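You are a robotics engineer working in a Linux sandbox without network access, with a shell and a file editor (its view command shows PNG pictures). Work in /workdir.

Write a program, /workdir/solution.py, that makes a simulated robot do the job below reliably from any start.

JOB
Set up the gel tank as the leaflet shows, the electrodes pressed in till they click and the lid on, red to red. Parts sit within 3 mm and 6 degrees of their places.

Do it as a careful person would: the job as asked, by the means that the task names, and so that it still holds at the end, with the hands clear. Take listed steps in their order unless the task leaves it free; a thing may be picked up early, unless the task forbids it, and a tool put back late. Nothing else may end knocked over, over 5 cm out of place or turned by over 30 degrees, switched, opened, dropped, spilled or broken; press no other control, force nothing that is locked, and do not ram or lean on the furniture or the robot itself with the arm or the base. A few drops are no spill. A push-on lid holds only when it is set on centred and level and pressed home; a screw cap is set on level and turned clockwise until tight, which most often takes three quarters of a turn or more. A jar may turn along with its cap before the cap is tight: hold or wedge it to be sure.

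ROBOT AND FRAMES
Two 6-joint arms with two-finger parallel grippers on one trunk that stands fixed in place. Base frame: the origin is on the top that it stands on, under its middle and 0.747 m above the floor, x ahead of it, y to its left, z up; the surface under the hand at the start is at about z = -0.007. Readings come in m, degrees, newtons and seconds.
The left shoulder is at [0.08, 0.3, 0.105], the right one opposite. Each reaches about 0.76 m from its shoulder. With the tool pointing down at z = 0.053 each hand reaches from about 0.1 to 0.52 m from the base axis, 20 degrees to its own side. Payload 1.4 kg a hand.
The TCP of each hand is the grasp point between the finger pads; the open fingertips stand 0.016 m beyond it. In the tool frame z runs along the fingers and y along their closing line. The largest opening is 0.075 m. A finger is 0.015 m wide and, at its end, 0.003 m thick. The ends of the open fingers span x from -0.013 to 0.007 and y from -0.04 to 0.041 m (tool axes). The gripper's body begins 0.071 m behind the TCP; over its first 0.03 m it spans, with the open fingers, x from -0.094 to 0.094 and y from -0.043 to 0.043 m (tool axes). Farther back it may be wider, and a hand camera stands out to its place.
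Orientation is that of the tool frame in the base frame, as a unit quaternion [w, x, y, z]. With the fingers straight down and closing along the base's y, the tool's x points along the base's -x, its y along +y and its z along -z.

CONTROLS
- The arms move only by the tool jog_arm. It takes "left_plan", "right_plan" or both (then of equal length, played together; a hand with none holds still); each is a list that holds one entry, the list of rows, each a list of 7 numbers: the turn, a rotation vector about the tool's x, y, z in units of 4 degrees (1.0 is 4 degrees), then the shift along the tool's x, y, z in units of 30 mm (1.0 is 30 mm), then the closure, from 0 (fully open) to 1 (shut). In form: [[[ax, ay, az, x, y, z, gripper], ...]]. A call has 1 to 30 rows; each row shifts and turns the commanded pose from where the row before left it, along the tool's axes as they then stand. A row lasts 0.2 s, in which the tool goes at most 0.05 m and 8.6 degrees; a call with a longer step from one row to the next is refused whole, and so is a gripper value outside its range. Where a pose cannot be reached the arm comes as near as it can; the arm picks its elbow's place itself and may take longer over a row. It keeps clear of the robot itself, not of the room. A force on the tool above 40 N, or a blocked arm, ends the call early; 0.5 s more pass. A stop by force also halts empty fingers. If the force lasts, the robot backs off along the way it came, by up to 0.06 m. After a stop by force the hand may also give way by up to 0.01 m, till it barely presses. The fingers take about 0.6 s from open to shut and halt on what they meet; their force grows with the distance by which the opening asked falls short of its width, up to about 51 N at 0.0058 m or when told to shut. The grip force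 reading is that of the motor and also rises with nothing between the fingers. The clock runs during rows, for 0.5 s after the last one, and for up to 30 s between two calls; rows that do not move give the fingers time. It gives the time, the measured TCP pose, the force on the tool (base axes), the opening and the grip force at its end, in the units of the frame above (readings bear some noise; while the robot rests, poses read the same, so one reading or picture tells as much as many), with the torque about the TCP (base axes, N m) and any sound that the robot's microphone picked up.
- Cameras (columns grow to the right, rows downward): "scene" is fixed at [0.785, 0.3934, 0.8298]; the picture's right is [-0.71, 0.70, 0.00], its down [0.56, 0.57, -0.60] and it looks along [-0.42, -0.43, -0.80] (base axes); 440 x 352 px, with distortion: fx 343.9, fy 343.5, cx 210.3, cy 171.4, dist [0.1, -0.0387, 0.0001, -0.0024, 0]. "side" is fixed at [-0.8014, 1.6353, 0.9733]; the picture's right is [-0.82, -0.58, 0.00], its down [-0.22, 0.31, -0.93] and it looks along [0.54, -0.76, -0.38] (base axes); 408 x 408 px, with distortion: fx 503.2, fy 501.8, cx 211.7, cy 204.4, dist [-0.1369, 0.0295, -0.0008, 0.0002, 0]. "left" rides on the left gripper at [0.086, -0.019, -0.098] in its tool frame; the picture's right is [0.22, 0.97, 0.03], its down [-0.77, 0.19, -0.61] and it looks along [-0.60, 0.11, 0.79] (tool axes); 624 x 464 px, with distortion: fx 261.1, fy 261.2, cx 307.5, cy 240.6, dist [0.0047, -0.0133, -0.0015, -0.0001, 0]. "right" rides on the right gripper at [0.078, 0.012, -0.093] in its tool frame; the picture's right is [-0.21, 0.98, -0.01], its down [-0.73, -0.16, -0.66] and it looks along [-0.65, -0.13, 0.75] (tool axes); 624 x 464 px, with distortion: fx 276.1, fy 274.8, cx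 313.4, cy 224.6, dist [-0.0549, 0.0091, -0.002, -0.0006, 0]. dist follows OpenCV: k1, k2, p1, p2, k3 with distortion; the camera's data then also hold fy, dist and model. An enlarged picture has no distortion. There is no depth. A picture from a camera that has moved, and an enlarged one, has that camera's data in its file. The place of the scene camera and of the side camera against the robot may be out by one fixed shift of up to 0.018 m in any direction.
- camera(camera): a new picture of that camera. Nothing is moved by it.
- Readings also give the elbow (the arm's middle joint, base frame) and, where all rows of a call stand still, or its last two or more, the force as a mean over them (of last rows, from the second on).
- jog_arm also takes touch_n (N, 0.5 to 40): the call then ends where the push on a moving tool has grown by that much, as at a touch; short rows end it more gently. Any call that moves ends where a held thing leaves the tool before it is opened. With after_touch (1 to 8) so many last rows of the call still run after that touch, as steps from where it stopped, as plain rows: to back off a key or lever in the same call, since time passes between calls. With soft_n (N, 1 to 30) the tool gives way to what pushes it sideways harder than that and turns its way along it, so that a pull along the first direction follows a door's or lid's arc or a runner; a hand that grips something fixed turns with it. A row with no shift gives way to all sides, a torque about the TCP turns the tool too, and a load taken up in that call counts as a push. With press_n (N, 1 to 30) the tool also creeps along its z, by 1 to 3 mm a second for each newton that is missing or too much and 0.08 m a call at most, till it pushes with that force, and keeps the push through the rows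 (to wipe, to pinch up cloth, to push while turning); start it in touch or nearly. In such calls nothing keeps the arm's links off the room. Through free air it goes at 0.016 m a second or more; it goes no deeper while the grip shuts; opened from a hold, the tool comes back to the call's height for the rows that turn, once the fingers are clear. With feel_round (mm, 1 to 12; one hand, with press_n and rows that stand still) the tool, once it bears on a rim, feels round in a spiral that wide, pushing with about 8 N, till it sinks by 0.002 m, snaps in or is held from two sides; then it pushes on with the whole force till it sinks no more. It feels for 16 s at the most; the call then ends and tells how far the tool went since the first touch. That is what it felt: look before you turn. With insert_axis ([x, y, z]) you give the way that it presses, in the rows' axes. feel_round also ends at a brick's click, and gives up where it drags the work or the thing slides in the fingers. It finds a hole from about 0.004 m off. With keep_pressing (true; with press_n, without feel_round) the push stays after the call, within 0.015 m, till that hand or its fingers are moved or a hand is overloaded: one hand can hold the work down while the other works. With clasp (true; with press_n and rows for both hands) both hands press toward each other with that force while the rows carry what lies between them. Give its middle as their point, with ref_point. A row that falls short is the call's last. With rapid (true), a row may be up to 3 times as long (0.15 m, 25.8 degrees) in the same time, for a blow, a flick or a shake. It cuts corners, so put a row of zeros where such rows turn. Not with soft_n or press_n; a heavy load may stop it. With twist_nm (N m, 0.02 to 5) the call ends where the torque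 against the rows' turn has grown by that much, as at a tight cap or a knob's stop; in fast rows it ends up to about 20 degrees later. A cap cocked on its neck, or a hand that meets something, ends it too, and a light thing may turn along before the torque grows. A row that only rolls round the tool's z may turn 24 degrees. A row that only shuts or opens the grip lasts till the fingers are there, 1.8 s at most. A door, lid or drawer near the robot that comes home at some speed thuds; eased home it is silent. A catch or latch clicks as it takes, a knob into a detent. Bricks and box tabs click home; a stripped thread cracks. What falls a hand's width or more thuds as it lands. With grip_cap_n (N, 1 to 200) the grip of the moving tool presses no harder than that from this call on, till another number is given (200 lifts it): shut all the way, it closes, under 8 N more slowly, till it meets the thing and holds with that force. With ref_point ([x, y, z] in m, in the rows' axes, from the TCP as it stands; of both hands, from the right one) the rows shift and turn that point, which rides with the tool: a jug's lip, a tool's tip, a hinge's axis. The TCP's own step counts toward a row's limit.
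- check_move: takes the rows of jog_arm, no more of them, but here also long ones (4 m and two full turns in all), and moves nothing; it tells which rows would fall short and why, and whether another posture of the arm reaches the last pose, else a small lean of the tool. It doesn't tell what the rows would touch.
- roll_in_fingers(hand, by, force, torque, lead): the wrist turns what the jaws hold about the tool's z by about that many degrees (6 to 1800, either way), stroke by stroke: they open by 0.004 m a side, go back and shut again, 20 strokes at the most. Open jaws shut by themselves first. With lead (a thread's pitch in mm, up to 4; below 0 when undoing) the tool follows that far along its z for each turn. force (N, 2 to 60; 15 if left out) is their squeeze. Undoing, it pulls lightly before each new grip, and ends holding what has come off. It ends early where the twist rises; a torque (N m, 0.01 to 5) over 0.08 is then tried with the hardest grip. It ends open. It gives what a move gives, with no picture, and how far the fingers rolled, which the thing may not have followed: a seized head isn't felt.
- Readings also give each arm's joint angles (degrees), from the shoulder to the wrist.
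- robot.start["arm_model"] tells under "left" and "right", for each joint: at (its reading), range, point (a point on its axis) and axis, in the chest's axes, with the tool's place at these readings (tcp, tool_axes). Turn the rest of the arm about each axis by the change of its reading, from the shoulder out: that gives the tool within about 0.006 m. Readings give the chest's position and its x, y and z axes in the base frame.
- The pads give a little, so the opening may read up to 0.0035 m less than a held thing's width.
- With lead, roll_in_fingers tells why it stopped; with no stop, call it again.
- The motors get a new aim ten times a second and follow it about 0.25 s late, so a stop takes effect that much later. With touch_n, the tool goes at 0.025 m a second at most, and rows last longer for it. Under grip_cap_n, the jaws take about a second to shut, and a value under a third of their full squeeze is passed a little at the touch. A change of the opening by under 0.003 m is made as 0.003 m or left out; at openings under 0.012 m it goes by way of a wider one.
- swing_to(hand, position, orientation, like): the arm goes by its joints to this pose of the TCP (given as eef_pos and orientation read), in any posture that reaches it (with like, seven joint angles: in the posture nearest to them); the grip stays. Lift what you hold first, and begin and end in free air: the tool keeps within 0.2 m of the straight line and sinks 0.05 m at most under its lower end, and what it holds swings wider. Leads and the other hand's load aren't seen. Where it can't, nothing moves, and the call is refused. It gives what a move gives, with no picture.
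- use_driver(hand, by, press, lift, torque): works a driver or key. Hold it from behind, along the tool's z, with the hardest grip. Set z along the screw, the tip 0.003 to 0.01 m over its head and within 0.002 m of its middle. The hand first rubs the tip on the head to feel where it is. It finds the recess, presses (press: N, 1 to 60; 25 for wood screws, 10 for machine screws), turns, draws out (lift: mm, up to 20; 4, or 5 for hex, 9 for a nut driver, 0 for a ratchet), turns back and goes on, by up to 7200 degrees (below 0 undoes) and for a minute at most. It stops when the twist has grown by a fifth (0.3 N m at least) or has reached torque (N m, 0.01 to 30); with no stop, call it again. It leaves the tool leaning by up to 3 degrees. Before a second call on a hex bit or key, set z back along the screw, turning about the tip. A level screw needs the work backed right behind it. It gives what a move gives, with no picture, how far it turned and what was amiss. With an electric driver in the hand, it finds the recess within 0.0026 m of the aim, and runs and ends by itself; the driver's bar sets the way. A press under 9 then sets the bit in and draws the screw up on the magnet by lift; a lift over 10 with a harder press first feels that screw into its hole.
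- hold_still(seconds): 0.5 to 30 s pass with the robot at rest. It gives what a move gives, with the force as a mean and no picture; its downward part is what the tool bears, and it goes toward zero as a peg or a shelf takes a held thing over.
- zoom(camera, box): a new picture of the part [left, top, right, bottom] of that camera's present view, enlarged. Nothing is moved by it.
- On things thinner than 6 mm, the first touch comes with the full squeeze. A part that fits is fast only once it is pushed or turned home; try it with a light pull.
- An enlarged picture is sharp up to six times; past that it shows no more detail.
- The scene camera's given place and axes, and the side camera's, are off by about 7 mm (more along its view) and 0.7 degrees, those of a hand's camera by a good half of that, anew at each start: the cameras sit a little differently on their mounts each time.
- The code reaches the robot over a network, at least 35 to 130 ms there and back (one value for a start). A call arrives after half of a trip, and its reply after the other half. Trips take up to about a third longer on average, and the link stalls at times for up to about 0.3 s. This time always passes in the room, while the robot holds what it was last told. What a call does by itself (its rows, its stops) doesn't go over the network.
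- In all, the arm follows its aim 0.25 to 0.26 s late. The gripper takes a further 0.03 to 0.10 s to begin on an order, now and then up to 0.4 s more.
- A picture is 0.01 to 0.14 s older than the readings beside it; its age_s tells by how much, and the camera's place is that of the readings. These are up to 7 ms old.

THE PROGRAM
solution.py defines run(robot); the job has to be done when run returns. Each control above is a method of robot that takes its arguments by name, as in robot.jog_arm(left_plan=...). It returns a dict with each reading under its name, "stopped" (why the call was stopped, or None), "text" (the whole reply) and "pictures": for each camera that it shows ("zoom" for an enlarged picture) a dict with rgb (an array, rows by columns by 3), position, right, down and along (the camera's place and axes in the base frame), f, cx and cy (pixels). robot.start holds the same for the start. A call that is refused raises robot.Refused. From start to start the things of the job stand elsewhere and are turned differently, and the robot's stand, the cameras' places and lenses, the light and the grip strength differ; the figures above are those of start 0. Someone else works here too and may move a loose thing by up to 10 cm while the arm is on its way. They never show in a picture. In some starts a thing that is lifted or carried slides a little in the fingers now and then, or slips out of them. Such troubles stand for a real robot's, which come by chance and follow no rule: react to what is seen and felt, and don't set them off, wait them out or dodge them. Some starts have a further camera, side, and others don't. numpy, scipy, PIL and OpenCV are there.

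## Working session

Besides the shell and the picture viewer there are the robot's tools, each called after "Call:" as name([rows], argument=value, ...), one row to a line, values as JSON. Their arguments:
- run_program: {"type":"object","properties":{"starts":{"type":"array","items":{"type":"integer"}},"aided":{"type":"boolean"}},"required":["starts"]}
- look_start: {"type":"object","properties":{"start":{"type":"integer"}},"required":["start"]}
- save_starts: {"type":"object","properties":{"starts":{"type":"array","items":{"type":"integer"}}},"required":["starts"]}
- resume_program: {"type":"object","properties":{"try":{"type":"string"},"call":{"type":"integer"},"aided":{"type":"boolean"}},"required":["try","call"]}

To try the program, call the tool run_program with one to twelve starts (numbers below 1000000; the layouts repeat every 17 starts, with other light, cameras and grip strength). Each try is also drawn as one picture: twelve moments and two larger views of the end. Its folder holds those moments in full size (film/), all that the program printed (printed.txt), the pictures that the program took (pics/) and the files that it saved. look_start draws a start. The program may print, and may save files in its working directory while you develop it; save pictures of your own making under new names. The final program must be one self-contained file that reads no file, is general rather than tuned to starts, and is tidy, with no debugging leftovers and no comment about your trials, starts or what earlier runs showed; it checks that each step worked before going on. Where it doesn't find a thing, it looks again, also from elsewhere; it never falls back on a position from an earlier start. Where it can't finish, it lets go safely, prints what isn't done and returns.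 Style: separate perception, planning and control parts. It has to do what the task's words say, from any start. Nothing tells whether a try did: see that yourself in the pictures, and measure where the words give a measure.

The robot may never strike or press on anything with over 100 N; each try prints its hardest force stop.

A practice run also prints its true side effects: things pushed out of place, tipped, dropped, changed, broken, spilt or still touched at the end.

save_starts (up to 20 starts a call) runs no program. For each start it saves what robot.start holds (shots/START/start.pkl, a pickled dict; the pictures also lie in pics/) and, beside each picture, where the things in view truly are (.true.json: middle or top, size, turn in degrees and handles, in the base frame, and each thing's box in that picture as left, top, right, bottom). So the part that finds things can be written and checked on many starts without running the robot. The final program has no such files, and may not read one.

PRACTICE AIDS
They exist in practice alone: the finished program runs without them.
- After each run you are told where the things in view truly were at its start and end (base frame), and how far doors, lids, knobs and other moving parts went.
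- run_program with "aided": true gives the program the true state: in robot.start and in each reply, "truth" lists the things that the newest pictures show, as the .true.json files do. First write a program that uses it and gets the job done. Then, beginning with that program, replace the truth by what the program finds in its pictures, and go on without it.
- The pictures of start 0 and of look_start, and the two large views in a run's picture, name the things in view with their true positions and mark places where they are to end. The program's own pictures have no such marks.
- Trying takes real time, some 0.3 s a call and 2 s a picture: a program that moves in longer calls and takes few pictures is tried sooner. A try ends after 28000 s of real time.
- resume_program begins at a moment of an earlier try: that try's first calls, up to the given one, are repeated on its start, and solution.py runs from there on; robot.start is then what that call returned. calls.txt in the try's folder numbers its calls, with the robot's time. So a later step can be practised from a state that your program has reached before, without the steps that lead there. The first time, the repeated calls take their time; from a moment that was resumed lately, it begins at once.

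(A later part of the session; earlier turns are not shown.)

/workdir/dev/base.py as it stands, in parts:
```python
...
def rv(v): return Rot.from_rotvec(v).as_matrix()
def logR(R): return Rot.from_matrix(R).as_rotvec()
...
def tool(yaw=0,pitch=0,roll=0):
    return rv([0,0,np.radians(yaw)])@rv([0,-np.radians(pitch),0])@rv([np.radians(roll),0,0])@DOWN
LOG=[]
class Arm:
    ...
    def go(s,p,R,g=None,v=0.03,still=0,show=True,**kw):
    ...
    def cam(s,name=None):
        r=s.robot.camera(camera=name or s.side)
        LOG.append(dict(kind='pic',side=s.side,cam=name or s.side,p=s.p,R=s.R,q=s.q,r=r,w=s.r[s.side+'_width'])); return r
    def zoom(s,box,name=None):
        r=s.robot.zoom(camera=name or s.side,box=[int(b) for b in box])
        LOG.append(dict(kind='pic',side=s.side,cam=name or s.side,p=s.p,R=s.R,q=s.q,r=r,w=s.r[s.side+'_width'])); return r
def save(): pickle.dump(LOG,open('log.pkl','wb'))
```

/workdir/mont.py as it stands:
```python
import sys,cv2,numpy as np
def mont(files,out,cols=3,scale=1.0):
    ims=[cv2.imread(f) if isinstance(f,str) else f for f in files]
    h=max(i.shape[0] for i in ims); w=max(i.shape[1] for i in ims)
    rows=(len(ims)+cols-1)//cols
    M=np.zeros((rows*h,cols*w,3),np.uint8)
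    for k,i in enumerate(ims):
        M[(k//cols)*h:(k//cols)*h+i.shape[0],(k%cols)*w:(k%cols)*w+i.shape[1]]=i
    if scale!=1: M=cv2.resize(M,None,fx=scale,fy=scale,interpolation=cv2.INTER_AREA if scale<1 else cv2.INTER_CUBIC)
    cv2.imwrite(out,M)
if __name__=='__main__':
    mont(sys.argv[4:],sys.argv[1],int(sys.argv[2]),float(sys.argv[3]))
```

```bash
cd /workdir; cut -c1-330 runs/003_start0/printed.txt; ls runs/003_start0 runs/003_start0/pics | grep -v json; python3 mont.py tmp/a.png 3 1 $(ls runs/003_start0/pics/*.png | grep -v /000_)
```

```text
right cmd [ 0.3983 -0.2964  0.1289] err mm [0.  0.2 0. ] deg [0. 0. 0.] f [0.4 0.3 0.1] None 0.8
t: 0.8
left_eef_pos: [0.3964, 0.2967, 0.1305]
left_orientation: [-0.009, 0.0, 1.0, -0.002]
left_wrist_force: [1.0, 0.1, 0.3]
left_mean force: [-0.09, -0.01, -0.07]
left_ft_torque: [-0.05, 0.01, 0.0]
left_width: 0.075
left_grip_force: 0.0
left_joint angles: [0.4, 25.5, 0.0, 72.1, 83.3, 89.8, 0.4]
left_elbow: [0.1939, 0.2988, 0.3428]
right_eef_pos: [0.3983, -0.2962, 0.1289]
right_orientation: [-0.008, -0.001, 1.0, 0.003]
right_wrist_force: [0.4, 0.3, 0.1]
right_mean force: [-0.16, 0.03, 0.25]
right_ft_torque: [0.03, 0.01, -0.01]
right_width: 0.075
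right_grip_force: 0.0
right_joint angles: [0.5, 25.9, 0.0, 72.0, 83.1, 89.7, 0.4]
right_elbow: [0.195, -0.2991, 0.343]
right joints allow a turn about the tool's z of: [120.0, -120.0]
chest position: [0.0001, 0.0002, 0.1051]
chest axes: [[1.0, 0.0, 0.0], [0.0, 1.0, 0.0], [0.0, 0.0, 1.0]] [] 0.5681121349334717
right cmd [ 0.3983 -0.2964  0.1289] err mm [0.  0.2 0. ] deg [0. 0. 0.] f [ 0.5 -0.3 -0.3] None 1.5
right cmd [ 0.3983 -0.2964  0.1289] err mm [0.  0.2 0. ] deg [0. 0. 0.] f [0.8 0.  0.2] None 2.3
right cmd [ 0.3  -0.3   0.14] err mm [ 4.3  1.4 -0.9] deg [ 0.23 -0.46 -0.11] f [3.  0.3 2. ] None 3.7
taken dict_keys(['stopped', 'text', 'taken', 'truth', 'pictures']) 0.8689165115356445
right cmd [ 0.3  -0.3   0.14] err mm [ 3.7  1.3 -1.1] deg [ 0.11 -0.34 -0.11] f [1.2 0.  0.1] None 4.5
right cmd [ 0.299 -0.3    0.14 ] err mm [ 3.   1.4 -0.6] deg [ 0.11 -0.34 -0.11] f [0.1 0.4 1.1] None 5.3
right cmd [ 0.298 -0.3    0.14 ] err mm [ 2.2  0.9 -0.1] deg [ 0.11 -0.23 -0.11] f [0.7 0.8 0.3] None 6.1
right cmd [ 0.297 -0.3    0.14 ] err mm [ 2.1  1.  -0.4] deg [ 0.11 -0.23 -0.11] f [ 1.5 -0.8 -0.6] None 6.8
right cmd [ 0.296 -0.3    0.14 ] err mm [ 1.9  1.2 -0.1] deg [ 0.11 -0.23 -0.11] f [0.2 0.7 0. ] None 7.6
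right cmd [ 0.295 -0.3    0.14 ] err mm [ 1.8  1.2 -0.2] deg [ 0.11 -0.23 -0.11] f [0.7 0.1 0.7] None 8.4
right cmd [ 0.294 -0.3    0.14 ] err mm [ 1.9  1.2 -0.2] deg [ 0.11 -0.23 -0.11] f [ 0.9  0.5 -0.4] None 9.1
right cmd [ 0.295 -0.3    0.14 ] err mm [ 0.6  1.2 -0.1] deg [ 0.11 -0.11 -0.11] f [-0.6 -0.6 -0.6] None 9.9
right cmd [ 0.296 -0.3    0.14 ] err mm [-0.3  1.2  0. ] deg [ 0.11 -0.11 -0.11] f [-0.2  0.3  0.4] None 10.7
right cmd [ 0.297 -0.3    0.14 ] err mm [-0.8  1.2 -0.2] deg [ 0.11  0.   -0.11] f [-0.4 -0.2  1.1] None 11.4
right cmd [ 0.298 -0.3    0.14 ] err mm [-1.8  1.2 -0.2] deg [ 0.11  0.   -0.11] f [-1.   0.4 -0.1] None 12.2
right cmd [ 0.299 -0.3    0.14 ] err mm [-2.1  1.2 -0.4] deg [ 0.11  0.   -0.11] f [-1.8  0.4 -0.5] None 13.0
right cmd [ 0.3  -0.3   0.14] err mm [-0.7  0.9  0. ] deg [ 0.11 -0.11 -0.11] f [1.9 0.1 0.8] None 13.8
right cmd [ 0.301 -0.3    0.14 ] err mm [-1.7  0.4 -0.1] deg [ 0.11  0.   -0.11] f [-0.5  0.9 -0.5] None 14.5
right cmd [ 0.302 -0.3    0.14 ] err mm [-1.7  0.8 -0.5] deg [0.11 0.11 0.  ] f [ 0.3 -0.3 -1.2] None 15.3
right cmd [ 0.302 -0.301  0.14 ] err mm [-1.8  0.9 -0.6] deg [ 0.11  0.11 -0.11] f [-0.6  0.5  0.6] None 16.1
right cmd [ 0.302 -0.302  0.14 ] err mm [-1.8  2.  -0.6] deg [ 0.11  0.11 -0.11] f [-1.4  0.2 -0.1] None 16.8
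right cmd [ 0.302 -0.303  0.14 ] err mm [-1.8  1.6 -0.3] deg [ 0.11  0.11 -0.11] f [-1.7  0.1 -0.4] None 17.6
right cmd [ 0.302 -0.304  0.14 ] err mm [-1.6  1.5 -0.3] deg [ 0.11  0.11 -0.11] f [-1.  -0.3  0.1] None 18.4
right cmd [ 0.302 -0.305  0.14 ] err mm [-1.6  2.1 -0.2] deg [ 0.11  0.   -0.11] f [-1.2  0.7 -0.7] None 19.1
right cmd [ 0.302 -0.306  0.14 ] err mm [-0.7  2.3  0.1] deg [ 0.11 -0.11  0.  ] f [ 2.3 -0.2  0.9] None 19.9
right cmd [ 0.302 -0.305  0.14 ] err mm [-0.7  1.   0. ] deg [ 0.11 -0.11 -0.11] f [-1.2 -0.5  0.3] None 20.7
right cmd [ 0.302 -0.304  0.14 ] err mm [-0.6  0.3 -0.1] deg [ 0.11 -0.11  0.  ] f [-0.4 -0.2 -0.6] None 21.4
right cmd [ 0.302 -0.303  0.14 ] err mm [-0.7 -0.2 -0.2] deg [ 0.11 -0.11  0.  ] f [ 0.1 -0.4  0.8] None 22.2
right cmd [ 0.302 -0.302  0.14 ] err mm [-0.4 -0.7  0.1] deg [ 0.11 -0.11  0.  ] f [-0.7 -0.2 -0.3] None 23.0
right cmd [ 0.302 -0.301  0.14 ] err mm [-0.5 -1.2 -0.1] deg [0.11 0.   0.  ] f [-1.3 -0.2 -0.8] None 23.8
right cmd [ 0.302 -0.3    0.14 ] err mm [-0.5 -0.7  0.2] deg [0.11 0.   0.  ] f [ 0.7 -0.3  0. ] None 24.5
right cmd [ 0.302 -0.299  0.14 ] err mm [-0.3 -1.1  0. ] deg [0.11 0.   0.  ] f [1.6 0.5 0.6] None 25.3
right cmd [ 0.302 -0.298  0.14 ] err mm [-0.5 -0.8  0. ] deg [ 0.11  0.   -0.11] f [-1.2 -0.9 -0.3] None 26.1
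right cmd [ 0.302 -0.298  0.139] err mm [-0.2 -0.9  0.8] deg [ 0.11 -0.11 -0.11] f [ 0.8 -0.4  0.1] None 26.8
right cmd [ 0.302 -0.298  0.138] err mm [ 0.2 -0.8  1. ] deg [ 0.11 -0.23 -0.11] f [-0.3 -0.2  1. ] None 27.6
right cmd [ 0.302 -0.298  0.137] err mm [-0.4 -0.8  0.5] deg [ 0.11  0.   -0.11] f [ 0.8 -0.7  0.9] None 28.4
right cmd [ 0.302 -0.298  0.136] err mm [0.  0.1 0.3] deg [ 0.11 -0.11 -0.11] f [ 1.1 -0.8  0. ] None 29.1
right cmd [ 0.302 -0.298  0.135] err mm [-0.1  0.   1.3] deg [ 0.11 -0.11 -0.11] f [ 1.5  0.6 -0.4] None 29.9
right cmd [ 0.302 -0.298  0.134] err mm [-0.1  0.   1.4] deg [ 0.11 -0.11 -0.11] f [0.8 0.7 1.1] None 30.7
right cmd [ 0.302 -0.298  0.135] err mm [-0.1 -0.1  0.4] deg [ 0.11 -0.11 -0.11] f [-0.1  0.2 -0.2] None 31.4
right cmd [ 0.302 -0.298  0.136] err mm [-0.2 -0.1 -0.5] deg [ 0.11 -0.11 -0.11] f [-0.5  0.1 -0.5] None 32.2
right cmd [ 0.302 -0.298  0.137] err mm [-0.7  0.2 -1.6] deg [ 0.11  0.11 -0.11] f [-0.7 -1.1 -0.5] None 33.0
right cmd [ 0.302 -0.298  0.138] err mm [-0.1 -0.2 -2.1] deg [ 0.11  0.   -0.11] f [-1.3  0.1 -1.2] None 33.7
right cmd [ 0.302 -0.298  0.139] err mm [-0.6 -0.3 -2.7] deg [ 0.11  0.11 -0.23] f [-1.2  0.5 -0.3] None 34.5
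right cmd [ 0.302 -0.298  0.14 ] err mm [-0.2  0.3 -2.3] deg [ 0.11 -0.11 -0.11] f [-0.1  0.1 -0.1] None 35.3
right cmd [ 0.302 -0.298  0.141] err mm [-0.6 -0.2 -2.8] deg [ 0.11  0.   -0.23] f [-1.3 -0.4 -0.8] None 36.0
right cmd [ 0.302 -0.298  0.142] err mm [-0.9 -0.4 -2.6] deg [ 0.11  0.   -0.23] f [ 0.   0.2 -1.2] None 36.8
right cmd [ 0.28 -0.06  0.14] err mm [-1.  -0.3 -0.2] deg [0.46 0.11 0.  ] f [-1.1 -2.6 -1.4] None 39.0
1.88 times; it has an f, cx and cy of its own
right cmd [ 0.28 -0.06  0.18] err mm [ -1.    0.6 -16.3] deg [0.46 0.11 0.  ] f [-0.9 -1.5 -1.2] None 40.1
right cmd [ 0.28 -0.06  0.1 ] err mm [  0.4  -0.1 -13. ] deg [-0.36 -0.52 -0.07] f [3.1 1.9 0.1] None 41.4
right cmd [ 0.2  -0.06  0.14] err mm [  3.5   2.8 -17.9] deg [ 0.69 -0.23  0.11] f [2.  1.9 1.3] None 42.6
right cmd [ 0.2  -0.3   0.14] err mm [  1.5   0.7 -15.9] deg [-0.46 -0.57 -0.57] f [0.4 0.3 0.6] None 44.9
right cmd [ 0.3  -0.2   0.14] err mm [ -1.9  -0.6 -17.6] deg [ 0.    0.32 -0.49] f [-3.  -1.2 -1.4] None 48.1
right cmd [ 0.3  -0.2   0.14] err mm [  1.8   1.4 -16.1] deg [ 0.18 -0.37  0.41] f [-1.5  0.9 -1. ] None 53.1
{'stopped': None, 'text': 'right hand would fall short: row 1 (row 1: joint 4 at its end (1 is at the shoulder); short by 0.326 m and 0.0 degrees; no clear posture reaches the last pose from here)', 'right hand would fall short': 'row 1 (row 1: joint 4 at its end (1 is at the shoulder); short by 0.326 m and 0.0 degrees; no clear
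runs/003_start0:
calls.txt
film
film.png
log.pkl
pics
printed.txt
solution.py

runs/003_start0/pics:
000_left.png
000_right.png
000_scene.png
000_side.png
005_right.png
057_right.png
058_zoom.png
060_right.png
062_right.png
064_right.png
067_right.png
069_right.png
072_right.png
```

View /workdir/tmp/a.png

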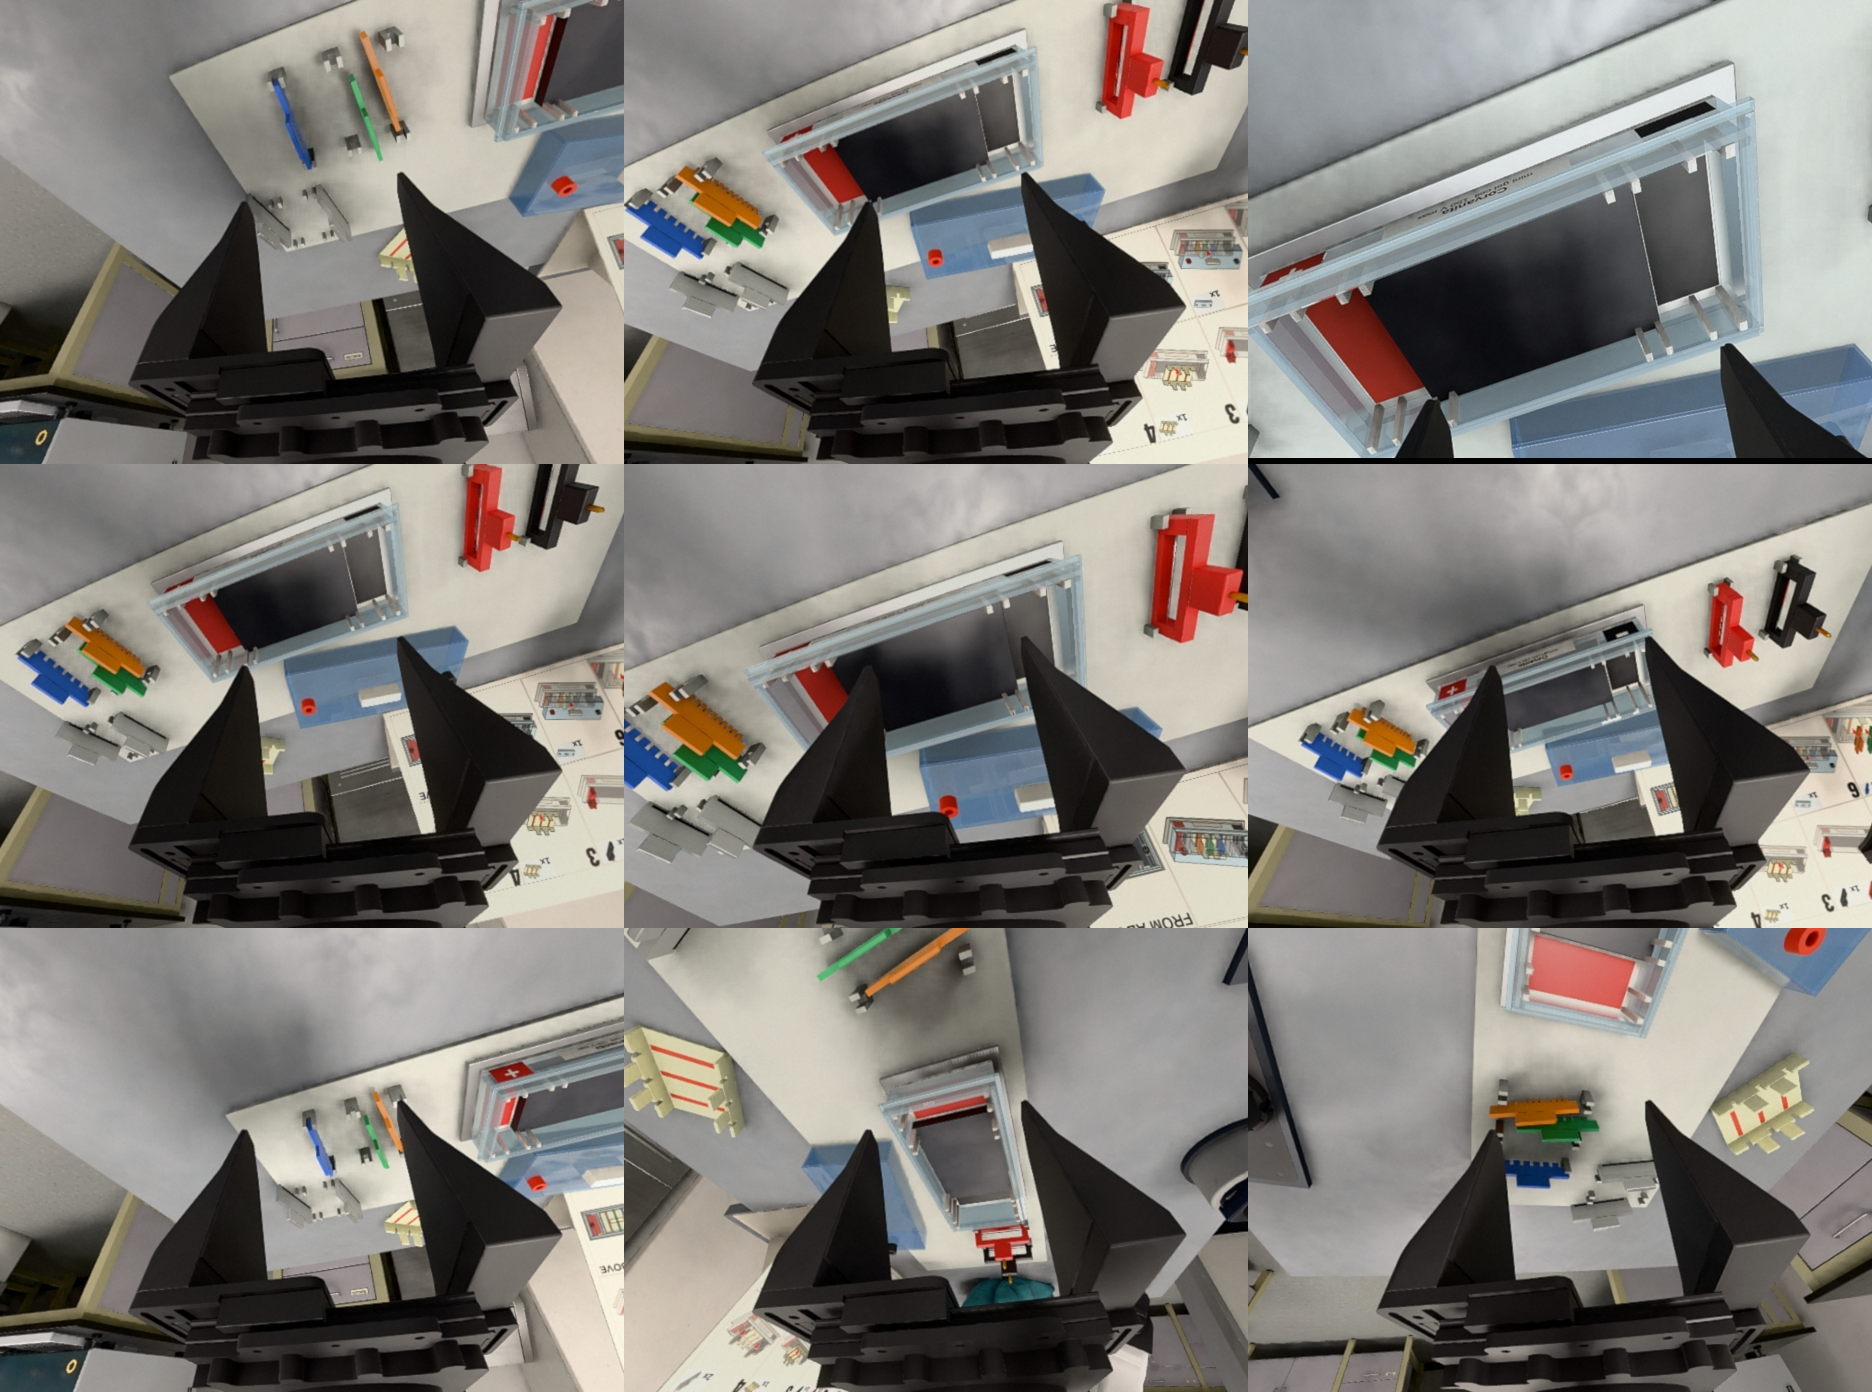

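```bash
cd /workdir; cat >> dev/base.py <<'E'
class Kin:
    def __init__(s,start,side):
        m=start['arm_model'][side]; c=np.array(start['chest position'])
        use=[0,1,3,4,5,6]
        s.at=np.radians(np.array(m['at'])[use]); s.lim=np.radians(np.array(m['range'])[use])
        s.pt=np.array(m['point'])[use]+c; s.ax=np.array(m['axis'])[use]; s.ax/=np.linalg.norm(s.ax,axis=1)[:,None]
        s.tcp=np.array(m['tcp'])+c; s.R0=Rot.from_matrix(np.array(m['tool_axes']).T).as_matrix()
    def fk(s,q,jac=False):
        R=np.eye(3); t=np.zeros(3); A=[];P=[]
        for i in range(6):
            A.append(R@s.ax[i]); P.append(R@s.pt[i]+t)
            Ri=cv2.Rodrigues(s.ax[i]*(q[i]-s.at[i]))[0]
            t=t+R@(s.pt[i]-Ri@s.pt[i]); R=R@Ri
        p=R@s.tcp+t
        if jac:
            A=np.array(A);P=np.array(P)
            return p,R@s.R0,np.vstack([np.cross(A,p-P).T,A.T]),P
        return p,R@s.R0
    def ik(s,p,R):
        q=np.radians([0,25,72,83,90,0.]); q[0]=s.ax[0][2]*np.arctan2(p[1]-s.pt[0][1],p[0]-s.pt[0][0])
        for it in range(60):
            pp,RR,J,_=s.fk(q,True)
            e=np.r_[p-pp,logR(R@RR.T)]
            if np.abs(e).max()<1e-4: break
            W=np.array([1,1,1,.2,.2,.2])
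            Jw=J*W[:,None]
            d=np.linalg.solve(Jw.T@Jw+1e-5*np.eye(6),Jw.T@(e*W)); q=q+d*min(1,0.4/np.abs(d).max())
        else: return q,-99
        return q,np.degrees(min((q-s.lim[:,0]).min(),(s.lim[:,1]-q).min()))
E
cat dev/base.py > solution.py; cat >> solution.py <<'E'
def run(robot):
    truth={}
    for t in robot.start['truth']:
        n=t['name']
        truth[n+'2' if n in truth else n]=t
    for side,names in (('right',['gel tank','gel tray','casting gate','blue gel comb','orange gel comb']),('left',['red electrode','gel tank lid','gel tank'])):
        a=Arm(robot,side); K=Kin(robot.start,side)
        home=(a.p.copy(),a.R.copy())
        pic=robot.start['pictures'][side]; ct=a.R.T@(pic['position']-a.p)
        for n in names:
            c=np.array(truth[n]['centre'])
            az=np.degrees(np.arctan2(c[1]-K.pt[0][1],c[0]-K.pt[0][0]))
            for yaw in az+np.array([-100,-50,0,50,100]):
              for pitch,aim in ((20,10),(-10,10)):
                R=tool(yaw,pitch)
                d=R@np.array([-np.sin(np.radians(aim)),0,np.cos(np.radians(aim))])
                for dist in np.arange(0.12,0.3,0.01):
                    p=c-d*dist-R@ct
                    if p[2]>0.105: break
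                q,m=K.ik(p,R)
                W=p+R@[-0.1,0,-0.1]
                if m<3 or (max(W[0],p[0])>0.47 and p[1]>-0.05) or (p[1]>0.27): continue
                mid=(p+a.cp)/2
                if K.ik(mid,a.cR@rv(logR(a.cR.T@R)/2))[1]<1 or np.linalg.norm(logR(a.cR.T@R))>2.7: continue
                a.go(p,R,still=2,show=False)
                print(n,round(yaw),pitch,np.round((a.p-p)*1e3,1),np.round((K.fk(np.radians(a.q[[0,1,3,4,5,6]]))[0]-a.p)*1e3,1))
                r=a.cam()
                for t in r['truth']:
                    if t['centre']==truth[n]['centre'] and 'box' in t:
                        b=np.array(t['box']); b=np.clip(b+[-3,-3,3,3],0,[624,464,624,464])
                        a.zoom(b); LOG[-1]['name']=n
        a.go(a.cp,tool(az),show=False)
        a.go(*home,show=False)
    LOG.append(dict(kind='start',r=robot.start))
    save()
E
```

```text
(no output)
```

Call:
run_program(starts=[15], aided=true)

```text
start 15: the program ran to its end; ended at 124 s after 86 calls; force stops 0; side effects: none; picture: runs/004_start15/film.png
truly, at the start (base frame, m): gel tray middle [0.463, -0.218, 0.019], turned -68.0 degrees; casting gate middle [0.39, -0.331, 0.02], turned 70.0 degrees; casting gate middle [0.4, -0.37, 0.02], turned 96.0 degrees; blue gel comb middle [0.283, -0.333, 0.021], turned -88.0 degrees; green gel comb middle [0.282, -0.289, 0.021], turned 92.0 degrees; orange gel comb middle [0.273, -0.256, 0.017], turned 95.0 degrees; gel tank lid middle [0.43, 0.013, 0.025], turned -81.0 degrees; black electrode middle [0.266, 0.184, 0.033], turned -88.0 degrees; red electrode middle [0.28, 0.135, 0.033], turned 97.0 degrees; teal lab t-shirt middle [0.313, 0.455, 0.036], its own corners (two of the hem, then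 the upper outer ends) [[0.351, 0.554, -0.008], [0.335, 0.523, -0.008], [0.27, 0.551, 0.021], [0.284, 0.55, -0.006]], the middle of its top edge [0.293, 0.396, 0.069], 12% lying open; gel tank leaflet middle [0.615, 0.222, 0.123], turned -90.0 degrees; gel tank kit board middle [0.335, -0.063, 0.006], turned -88.0 degrees; gel tank middle [0.281, -0.065, 0.022], turned -88.0 degrees
truly, at the end (base frame, m): gel tray middle [0.463, -0.218, 0.019], turned -68.0 degrees; casting gate middle [0.39, -0.331, 0.02], turned 70.0 degrees; casting gate middle [0.4, -0.37, 0.02], turned 96.0 degrees; blue gel comb middle [0.283, -0.333, 0.021], turned -88.0 degrees; green gel comb middle [0.282, -0.289, 0.021], turned 92.0 degrees; orange gel comb middle [0.273, -0.256, 0.017], turned 95.0 degrees; gel tank lid middle [0.43, 0.013, 0.025], turned -81.0 degrees; black electrode middle [0.266, 0.184, 0.033], turned -88.0 degrees; red electrode middle [0.28, 0.135, 0.033], turned 97.0 degrees; gel tank kit board middle [0.335, -0.063, 0.006], turned -88.0 degrees; gel tank middle [0.281, -0.065, 0.022], turned -88.0 degrees; teal lab t-shirt middle [0.313, 0.455, 0.036], its own corners (two of the hem, then the upper outer ends) [[0.351, 0.554, -0.008], [0.335, 0.523, -0.008], [0.27, 0.551, 0.021], [0.284, 0.55, -0.006]], the middle of its top edge [0.293, 0.396, 0.069], 12% lying open; slim extract tube middle [0.11, 0.065, -0.308], turned -88.0 degrees; large lysate tube middle [0.107, 0.287, -0.31], turned -88.0 degrees
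gel tank -53 20 [-2.7 -0.3 -0.7] [ 0.2 -0.   0.1]
gel tank -53 -10 [-1.8 -0.7 -0.8] [-0.   0.2 -0.5]
gel tank -3 20 [-0.4  0.4 -1.2] [0.6 0.1 0.4]
gel tank 47 20 [-0.8 -1.  -0.1] [ 0.2 -0.2 -0.2]
gel tank 97 20 [ 0.5 -1.5 -0.8] [ 0.   0.4 -0.2]
gel tank 147 20 [-0.4 -1.2 -0.6] [-0.3  0.2 -0.2]
gel tank 147 -10 [-1.2 -1.4  0.3] [-0.1  0.  -0.2]
gel tray 11 20 [-2.9 -1.3  1.4] [0.1 0.5 0.6]
gel tray 61 20 [ 0.4 -1.6  0.4] [ 0.3  0.2 -0. ]
gel tray 111 -10 [ 0.3 -1.2  0.1] [ 0.1 -0.1  0.1]
casting gate -5 20 [-1.1 -1.  -1.2] [-0.   0.3 -0.2]
casting gate 45 20 [-1.4 -2.  -0.8] [-0.2  0.1 -0. ]
casting gate 95 20 [-0.9 -1.6  0.2] [ 0.1  0.2 -0.1]
casting gate 95 -10 [-0.5 -1.2  2.5] [-0.4 -0.1 -0.3]
blue gel comb -58 20 [-0.  -0.3  0.3] [0.  0.1 0.2]
blue gel comb -58 -10 [-1.4 -0.8  0.7] [ 0.   0.3 -0.1]
blue gel comb -8 20 [-1.1  0.6 -0.5] [ 0.3  0.1 -0.1]
blue gel comb -8 -10 [-2.4 -0.8  0.7] [-0.2  0.1  0. ]
blue gel comb 42 20 [-0.7 -0.7  1.2] [-0.4 -0.1 -0.4]
blue gel comb 42 -10 [-0.1 -1.7  1. ] [0.1 0.1 0. ]
blue gel comb 92 20 [ 1.1 -0.8  0.7] [0.1 0.  0.2]
blue gel comb 92 -10 [-1.6 -0.5 -0.3] [ 0.   0.3 -0.1]
orange gel comb -38 20 [-0.6 -0.2  0.6] [0.1 0.3 0.1]
orange gel comb -38 -10 [-1.  -0.6  1.1] [-0.1  0.1 -0.1]
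orange gel comb 12 20 [-0.3 -1.   0.5] [-0.1  0.2 -0.4]
orange gel comb 12 -10 [-1.9 -1.4  0.1] [ 0.  -0.1 -0.1]
orange gel comb 62 20 [ 0.2 -1.2  0.6] [-0.   0.  -0.1]
orange gel comb 62 -10 [-0.5 -1.   1.3] [-0.  -0.1 -0.4]
orange gel comb 112 20 [ 1.8 -1.6  0.8] [0.4 0.1 0.2]
orange gel comb 112 -10 [ 0.1 -0.5  1.7] [ 0.2  0.2 -0.3]
red electrode -137 20 [ 3.3  0.4 -0.2] [0.1 0.1 0.1]
red electrode -137 -10 [-0.4  0.4 -0.5] [-0.1  0.2 -0.4]
red electrode -87 20 [-0.3  0.6 -1.1] [ 0.2 -0.1  0.3]
red electrode -37 20 [-0.7 -0.6 -0.5] [ 0.  -0.2  0.1]
red electrode 13 20 [-0.6 -1.4 -1.7] [-0.1  0.4 -0.1]
red electrode 13 -10 [-0.8  0.7  0.2] [-0.1 -0.3  0.1]
red electrode 63 20 [ 1.2  0.2 -0.5] [-0.5 -0.1 -0.2]
red electrode 63 -10 [-0.5  0.4 -1. ] [-0.6  0.1 -0.4]
gel tank -59 20 [0.4 1.4 0.1] [-0.   0.5 -0.1]
gel tank -9 20 [-1.  -0.  -2.4] [-0.3 -0.1 -0.5]
gel tank 41 -10 [ 0.9 -0.4 -2. ] [-0.3 -0.  -0.4]
```

```bash
cd /workdir; ls runs/004_start15/pics | grep png | tr '\n' ' '; python3 -c "
import pickle
L=pickle.load(open('runs/004_start15/log.pkl','rb'))
for l in L:
    if l['kind']=='pic': print(l['r']['truth'][:2]); break
print(L[-1]['r']['truth'][0])
"
```

```text
000_left.png 000_right.png 000_scene.png 000_side.png 002_right.png 004_right.png 007_right.png 009_right.png 012_right.png 014_right.png 016_right.png 019_right.png 021_right.png 024_right.png 026_right.png 029_right.png 031_right.png 033_right.png 036_right.png 038_right.png 040_right.png 043_right.png 045_right.png 047_right.png 050_right.png 052_right.png 055_right.png 057_right.png 059_right.png 062_right.png 064_right.png 066_right.png 069_right.png 071_right.png 077_left.png 079_left.png 081_left.png 084_left.png 086_left.png 088_left.png 091_left.png 093_left.png 096_left.png 098_left.png 100_left.png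 [{'name': 'gel tray', 'centre': [0.463, -0.218, 0.019], 'size': [0.097, 0.08, 0.043], 'yaw': -68.0, 'tilt': 0, 'foot_top_z': [-0.002, 0.041]}, {'name': 'casting gate', 'centre': [0.39, -0.331, 0.02], 'size': [0.006, 0.081, 0.045], 'yaw': 70.0, 'tilt': 0, 'foot_top_z': [-0.002, 0.043]}]
{'name': 'gel tray', 'centre': [0.463, -0.218, 0.019], 'size': [0.097, 0.08, 0.043], 'yaw': -68.0, 'tilt': 0, 'foot_top_z': [-0.002, 0.041]}
```

```bash
cd /workdir; cat > dev/ov1.py <<'E'
import sys; sys.path[:0]=['dev','.']
from base import *
from mont import mont
L=pickle.load(open(sys.argv[1]+'/log.pkl','rb'))
def proj(pic,X):
    R=np.array([pic['right'],pic['down'],pic['along']]); Y=(X-pic['position'])@R.T
    K=np.array([[pic['f'],0,pic['cx']],[0,pic.get('fy',pic['f']),pic['cy']],[0,0,1]])
    return cv2.projectPoints(Y,np.zeros(3),np.zeros(3),K,np.array(pic.get('dist',[0]*5),float))[0][:,0],Y
ims=[]
for l in L:
    if l['kind']!='pic': continue
    pic=list(l['r']['pictures'].values())[0]
    im=pic['rgb'][...,::-1].copy()
    for t in l['r']['truth']:
        if 'size' not in t or t['centre'][2]<-.1: continue
        C=np.array([[x,y,z] for x in(-.5,.5) for y in(-.5,.5) for z in(-.5,.5)])*t['size']@rv([0,0,np.radians(t['yaw'])]).T+t['centre']
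        u,Y=proj(pic,C)
        for i in range(8):
            for j in (1,2,4):
                if i&j==0 and min(Y[i,2],Y[i+j,2])>0.03 and np.abs(Y[[i,i+j],:2]/Y[[i,i+j],2:]).max()<1.6: cv2.line(im,tuple(u[i].astype(int)),tuple(u[i+j].astype(int)),(255,0,255),1)
    ims.append(im)
mont([ims[i] for i in (0,2,4,7,9,16,20,33,39)],'tmp/a.png',3)
E
python3 dev/ov1.py runs/004_start15
```

```text
(no output)
```

View /workdir/tmp/a.png

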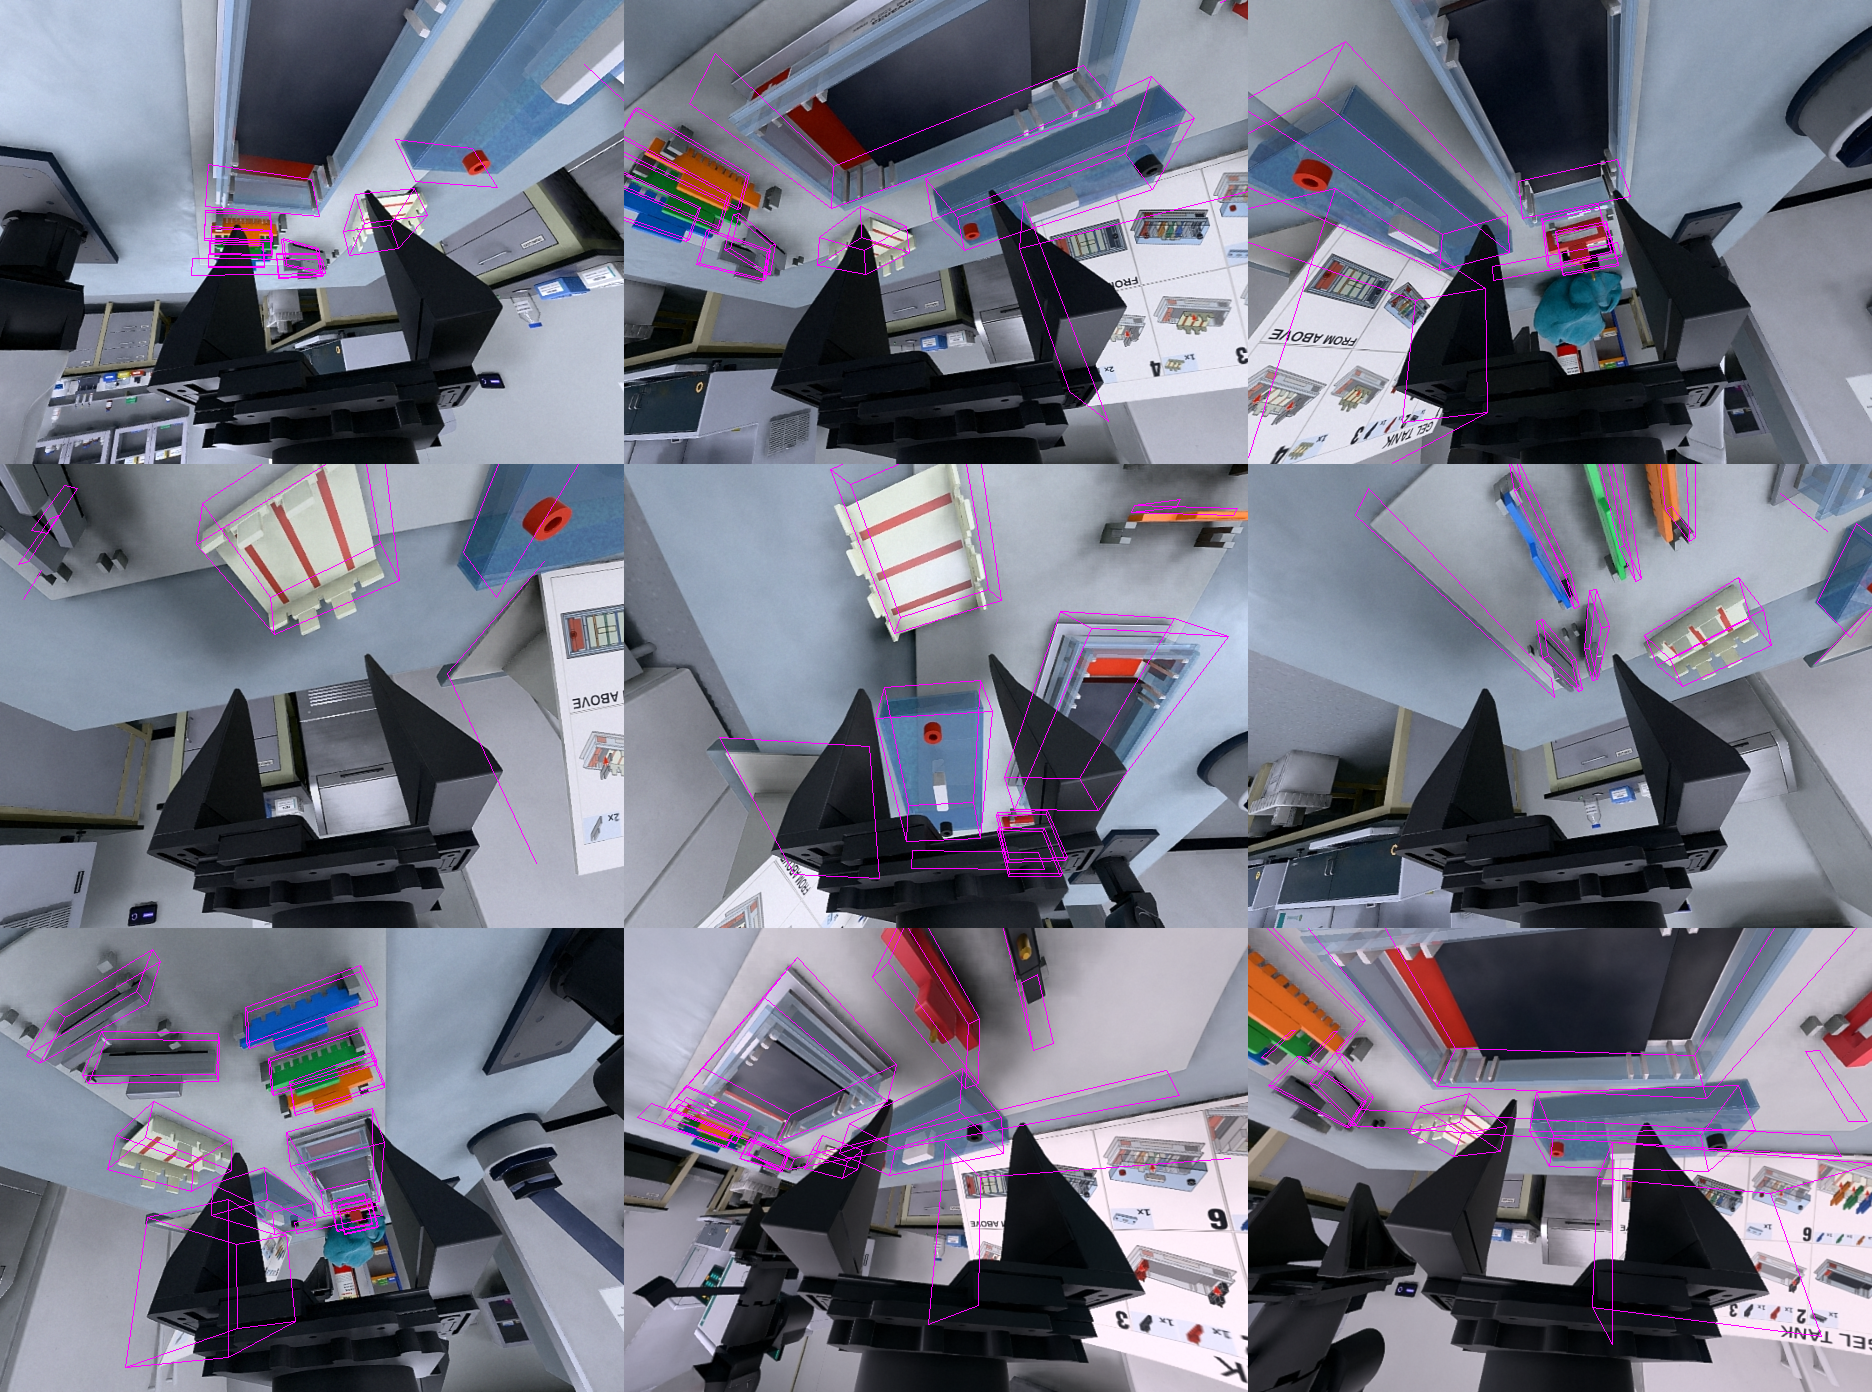

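```bash
cd /workdir; cat >> dev/base.py <<'E'
def proj(pic,X):
    R=np.array([pic['right'],pic['down'],pic['along']]); Y=(X-pic['position'])@R.T
    K=np.array([[pic['f'],0,pic['cx']],[0,pic.get('fy',pic['f']),pic['cy']],[0,0,1]])
    return cv2.projectPoints(Y,np.zeros(3),np.zeros(3),K,np.array(pic.get('dist',[0]*5),float))[0][:,0],Y
def tbox(t): return np.array([[x,y,z] for x in(-.5,.5) for y in(-.5,.5) for z in(-.5,.5)])*t['size']@rv([0,0,np.radians(t['yaw'])]).T+t['centre']
E
cat dev/base.py > solution.py; cat >> solution.py <<'E'
def run(robot):
    truth={}
    for t in robot.start['truth']:
        n=t['name']
        truth[n+'2' if n in truth else n]=t
    for side,names in (('right',['gel tank','gel tank lid','gel tray','casting gate','blue gel comb','green gel comb','orange gel comb']),('left',['red electrode','black electrode','gel tank lid','gel tank'])):
        a=Arm(robot,side); K=Kin(robot.start,side)
        home=(a.p.copy(),a.R.copy())
        pic=robot.start['pictures'][side]; ct=a.R.T@(pic['position']-a.p)
        for n in names:
            c=np.array(truth[n]['centre'])
            az=np.degrees(np.arctan2(c[1]-K.pt[0][1],c[0]-K.pt[0][0]))
            for yaw in az+np.array([-100,-50,0,50,100]):
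              for pitch,aim in ((5,25),(-20,25)):
                R=tool(yaw,pitch)
                d=R@np.array([-np.sin(np.radians(aim)),0,np.cos(np.radians(aim))])
                for dist in np.arange(0.12,0.3,0.01):
                    p=c-d*dist-R@ct
                    if p[2]>0.105: break
                q,m=K.ik(p,R)
                W=p+R@[-0.1,0,-0.1]
                if m<3 or (max(W[0],p[0])>0.5 and p[1]>-0.05) or (p[1]>0.27): continue
                mid=(p+a.cp)/2
                if K.ik(mid,a.cR@rv(logR(a.cR.T@R)/2))[1]<1 or np.linalg.norm(logR(a.cR.T@R))>2.7:
                    a.go(a.cp,tool(np.degrees(np.arctan2(a.cp[1]-K.pt[0][1],a.cp[0]-K.pt[0][0]))),show=False)
                a.go(p,R,still=2,show=False)
                r=a.cam()
                u,_=proj(r['pictures'][side],tbox(truth[n]))
                b=np.clip(np.r_[u.min(0)-14,u.max(0)+14],0,[624,464,624,464])
                a.zoom(b); LOG[-1]['name']=n
        a.go(a.cp,tool(az),show=False)
        a.go(*home,show=False)
        if side=='right': a.go([0.3,-0.5,0.13],tool(-30),show=False)
    for n in truth:
        if 'gel' in n or 'elec' in n or 'gate' in n:
          for cam in ('scene','side'):
            if cam not in robot.start['pictures'] or 'size' not in truth[n]: continue
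            u,_=proj(robot.start['pictures'][cam],tbox(truth[n]))
            h,w=robot.start['pictures'][cam]['rgb'].shape[:2]
            b=np.clip(np.r_[u.min(0)-8,u.max(0)+8],0,[w,h,w,h])
            try: a.zoom(b,cam); LOG[-1]['name']=n
            except robot.Refused as e: print(e)
    LOG.append(dict(kind='start',r=robot.start))
    save()
E
```

```text
(no output)
```

Call:
run_program(starts=[15,0,10], aided=true)

```text
start 15: the program crashed; ended at 41 s after 44 calls; force stops 0; side effects: none; picture: runs/005_start15/film.png
truly, at the start (base frame, m): gel tray middle [0.463, -0.218, 0.019], turned -68.0 degrees; casting gate middle [0.39, -0.331, 0.02], turned 70.0 degrees; casting gate middle [0.4, -0.37, 0.02], turned 96.0 degrees; blue gel comb middle [0.283, -0.333, 0.021], turned -88.0 degrees; green gel comb middle [0.282, -0.289, 0.021], turned 92.0 degrees; orange gel comb middle [0.273, -0.256, 0.017], turned 95.0 degrees; gel tank lid middle [0.43, 0.013, 0.025], turned -81.0 degrees; black electrode middle [0.266, 0.184, 0.033], turned -88.0 degrees; red electrode middle [0.28, 0.135, 0.033], turned 97.0 degrees; teal lab t-shirt middle [0.313, 0.455, 0.036], its own corners (two of the hem, then the upper outer ends) [[0.351, 0.554, -0.008], [0.335, 0.523, -0.008], [0.27, 0.551, 0.021], [0.284, 0.55, -0.006]], the middle of its top edge [0.293, 0.396, 0.069], 12% lying open; gel tank leaflet middle [0.615, 0.222, 0.123], turned -90.0 degrees; gel tank kit board middle [0.335, -0.063, 0.006], turned -88.0 degrees; gel tank middle [0.281, -0.065, 0.022], turned -88.0 degrees
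truly, at the end (base frame, m): gel tray middle [0.463, -0.218, 0.019], turned -68.0 degrees; casting gate middle [0.39, -0.331, 0.02], turned 70.0 degrees; casting gate middle [0.4, -0.37, 0.02], turned 96.0 degrees; blue gel comb middle [0.283, -0.333, 0.021], turned -88.0 degrees; green gel comb middle [0.282, -0.289, 0.021], turned 92.0 degrees; orange gel comb middle [0.273, -0.256, 0.017], turned 95.0 degrees; gel tank lid middle [0.43, 0.013, 0.025], turned -81.0 degrees; black electrode middle [0.266, 0.184, 0.033], turned -88.0 degrees; red electrode middle [0.28, 0.135, 0.033], turned 97.0 degrees; teal lab t-shirt middle [0.313, 0.455, 0.036], its own corners (two of the hem, then the upper outer ends) [[0.351, 0.554, -0.008], [0.335, 0.523, -0.008], [0.27, 0.551, 0.021], [0.284, 0.55, -0.006]], the middle of its top edge [0.293, 0.396, 0.069], 12% lying open; gel tank kit board middle [0.335, -0.063, 0.006], turned -88.0 degrees; gel tank leaflet middle [0.615, 0.222, 0.123], turned -90.0 degrees; gel tank middle [0.281, -0.065, 0.022], turned -88.0 degrees
Traceback (most recent call last):
  File "solution.py", line 102, in run
    a.zoom(b); LOG[-1]['name']=n
    ~~~~~~^^^
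  File "solution.py", line 36, in zoom
    r=s.robot.zoom(camera=name or s.side,box=[int(b) for b in box])
Refused: the box must be [left, top, right, bottom]

start 0: the program ran to its end; ended at 175 s after 197 calls; force stops 0; side effects: none; picture: runs/005_start0/film.png
truly, at the start (base frame, m): gel tray middle [0.552, -0.187, 0.014], turned -122.0 degrees; casting gate middle [0.438, -0.297, 0.022], turned 109.0 degrees; casting gate middle [0.432, -0.371, 0.022], turned 111.0 degrees; blue gel comb middle [0.323, -0.316, 0.023], turned -83.0 degrees; green gel comb middle [0.332, -0.257, 0.019], turned 105.0 degrees; orange gel comb middle [0.306, -0.245, 0.019], turned 108.0 degrees; gel tank lid middle [0.432, 0.017, 0.026], turned -93.0 degrees; black electrode middle [0.263, 0.176, 0.034], turned -83.0 degrees; red electrode middle [0.271, 0.116, 0.034], turned 97.0 degrees; gel tank leaflet middle [0.605, 0.253, 0.126], turned -84.0 degrees; teal lab t-shirt middle [0.283, 0.461, 0.039], its own corners (two of the hem, then the upper outer ends) [[0.313, 0.563, -0.005], [0.299, 0.53, -0.006], [0.232, 0.552, 0.024], [0.246, 0.553, -0.003]], the middle of its top edge [0.269, 0.4, 0.072], 12% lying open; gel tank kit board middle [0.35, -0.054, 0.008], turned -83.0 degrees; gel tank middle [0.299, -0.06, 0.024], turned -83.0 degrees; vacuum manifold kit board middle [0.494, 0.211, -0.181], turned -83.0 degrees; luer adapter middle [0.369, 0.514, -0.165], turned -83.0 degrees
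truly, at the end (base frame, m): gel tray middle [0.552, -0.187, 0.014], turned -122.0 degrees; casting gate middle [0.438, -0.297, 0.022], turned 109.0 degrees; casting gate middle [0.432, -0.371, 0.022], turned 111.0 degrees; blue gel comb middle [0.323, -0.316, 0.023], turned -83.0 degrees; green gel comb middle [0.332, -0.257, 0.019], turned 105.0 degrees; orange gel comb middle [0.306, -0.245, 0.019], turned 108.0 degrees; gel tank lid middle [0.432, 0.017, 0.026], turned -93.0 degrees; black electrode middle [0.263, 0.176, 0.034], turned -83.0 degrees; red electrode middle [0.271, 0.116, 0.034], turned 97.0 degrees; gel tank middle [0.299, -0.06, 0.024], turned -83.0 degrees; gel tank kit board middle [0.35, -0.054, 0.008], turned -83.0 degrees; teal lab t-shirt middle [0.283, 0.461, 0.039], its own corners (two of the hem, then the upper outer ends) [[0.313, 0.563, -0.005], [0.299, 0.53, -0.006], [0.232, 0.552, 0.024], [0.246, 0.553, -0.003]], the middle of its top edge [0.269, 0.4, 0.072], 12% lying open

start 10: the program ran to its end; ended at 212 s after 241 calls; force stops 1, the hardest at 40 N; side effects: none; picture: runs/005_start10/film.png
truly, at the start (base frame, m): gel tray middle [0.425, -0.218, 0.027], turned 70.0 degrees; casting gate middle [0.391, -0.401, 0.028], turned 104.0 degrees; casting gate middle [0.377, -0.432, 0.028], turned 94.0 degrees; blue gel comb middle [0.259, -0.407, 0.029], turned -87.0 degrees; green gel comb middle [0.254, -0.324, 0.029], turned 93.0 degrees; orange gel comb middle [0.246, -0.354, 0.026], turned -100.0 degrees; gel tank lid middle [0.353, 0.078, 0.033], turned 93.0 degrees; black electrode middle [0.232, 0.083, 0.04], turned -87.0 degrees; red electrode middle [0.235, 0.023, 0.04], turned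 93.0 degrees; teal lab t-shirt middle [0.27, 0.368, 0.045], its own corners (two of the hem, then the upper outer ends) [[0.306, 0.468, 0.001], [0.29, 0.436, 0.001], [0.225, 0.463, 0.03], [0.239, 0.462, 0.004]], the middle of its top edge [0.251, 0.307, 0.077], 13% lying open; gel tank leaflet middle [0.539, 0.166, 0.132], turned -81.0 degrees; gel tank kit board middle [0.302, -0.15, 0.015], turned -87.0 degrees; gel tank middle [0.251, -0.152, 0.03], turned -87.0 degrees
truly, at the end (base frame, m): gel tray middle [0.425, -0.218, 0.027], turned 70.0 degrees; casting gate middle [0.392, -0.401, 0.028], turned 104.0 degrees; casting gate middle [0.378, -0.432, 0.028], turned 94.0 degrees; blue gel comb middle [0.259, -0.407, 0.029], turned -87.0 degrees; green gel comb middle [0.257, -0.324, 0.029], turned 93.0 degrees; orange gel comb middle [0.247, -0.354, 0.026], turned -100.0 degrees; gel tank lid middle [0.353, 0.078, 0.033], turned 93.0 degrees; black electrode middle [0.232, 0.083, 0.04], turned -87.0 degrees; red electrode middle [0.235, 0.022, 0.04], turned 93.0 degrees; teal lab t-shirt middle [0.27, 0.368, 0.045], its own corners (two of the hem, then the upper outer ends) [[0.306, 0.468, 0.001], [0.29, 0.436, 0.001], [0.225, 0.463, 0.03], [0.239, 0.462, 0.004]], the middle of its top edge [0.251, 0.307, 0.077], 13% lying open; gel tank leaflet middle [0.539, 0.166, 0.132], turned -81.0 degrees; gel tank middle [0.274, -0.193, 0.03], turned -93.0 degrees; gel tank kit board middle [0.302, -0.15, 0.015], turned -87.0 degrees
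```

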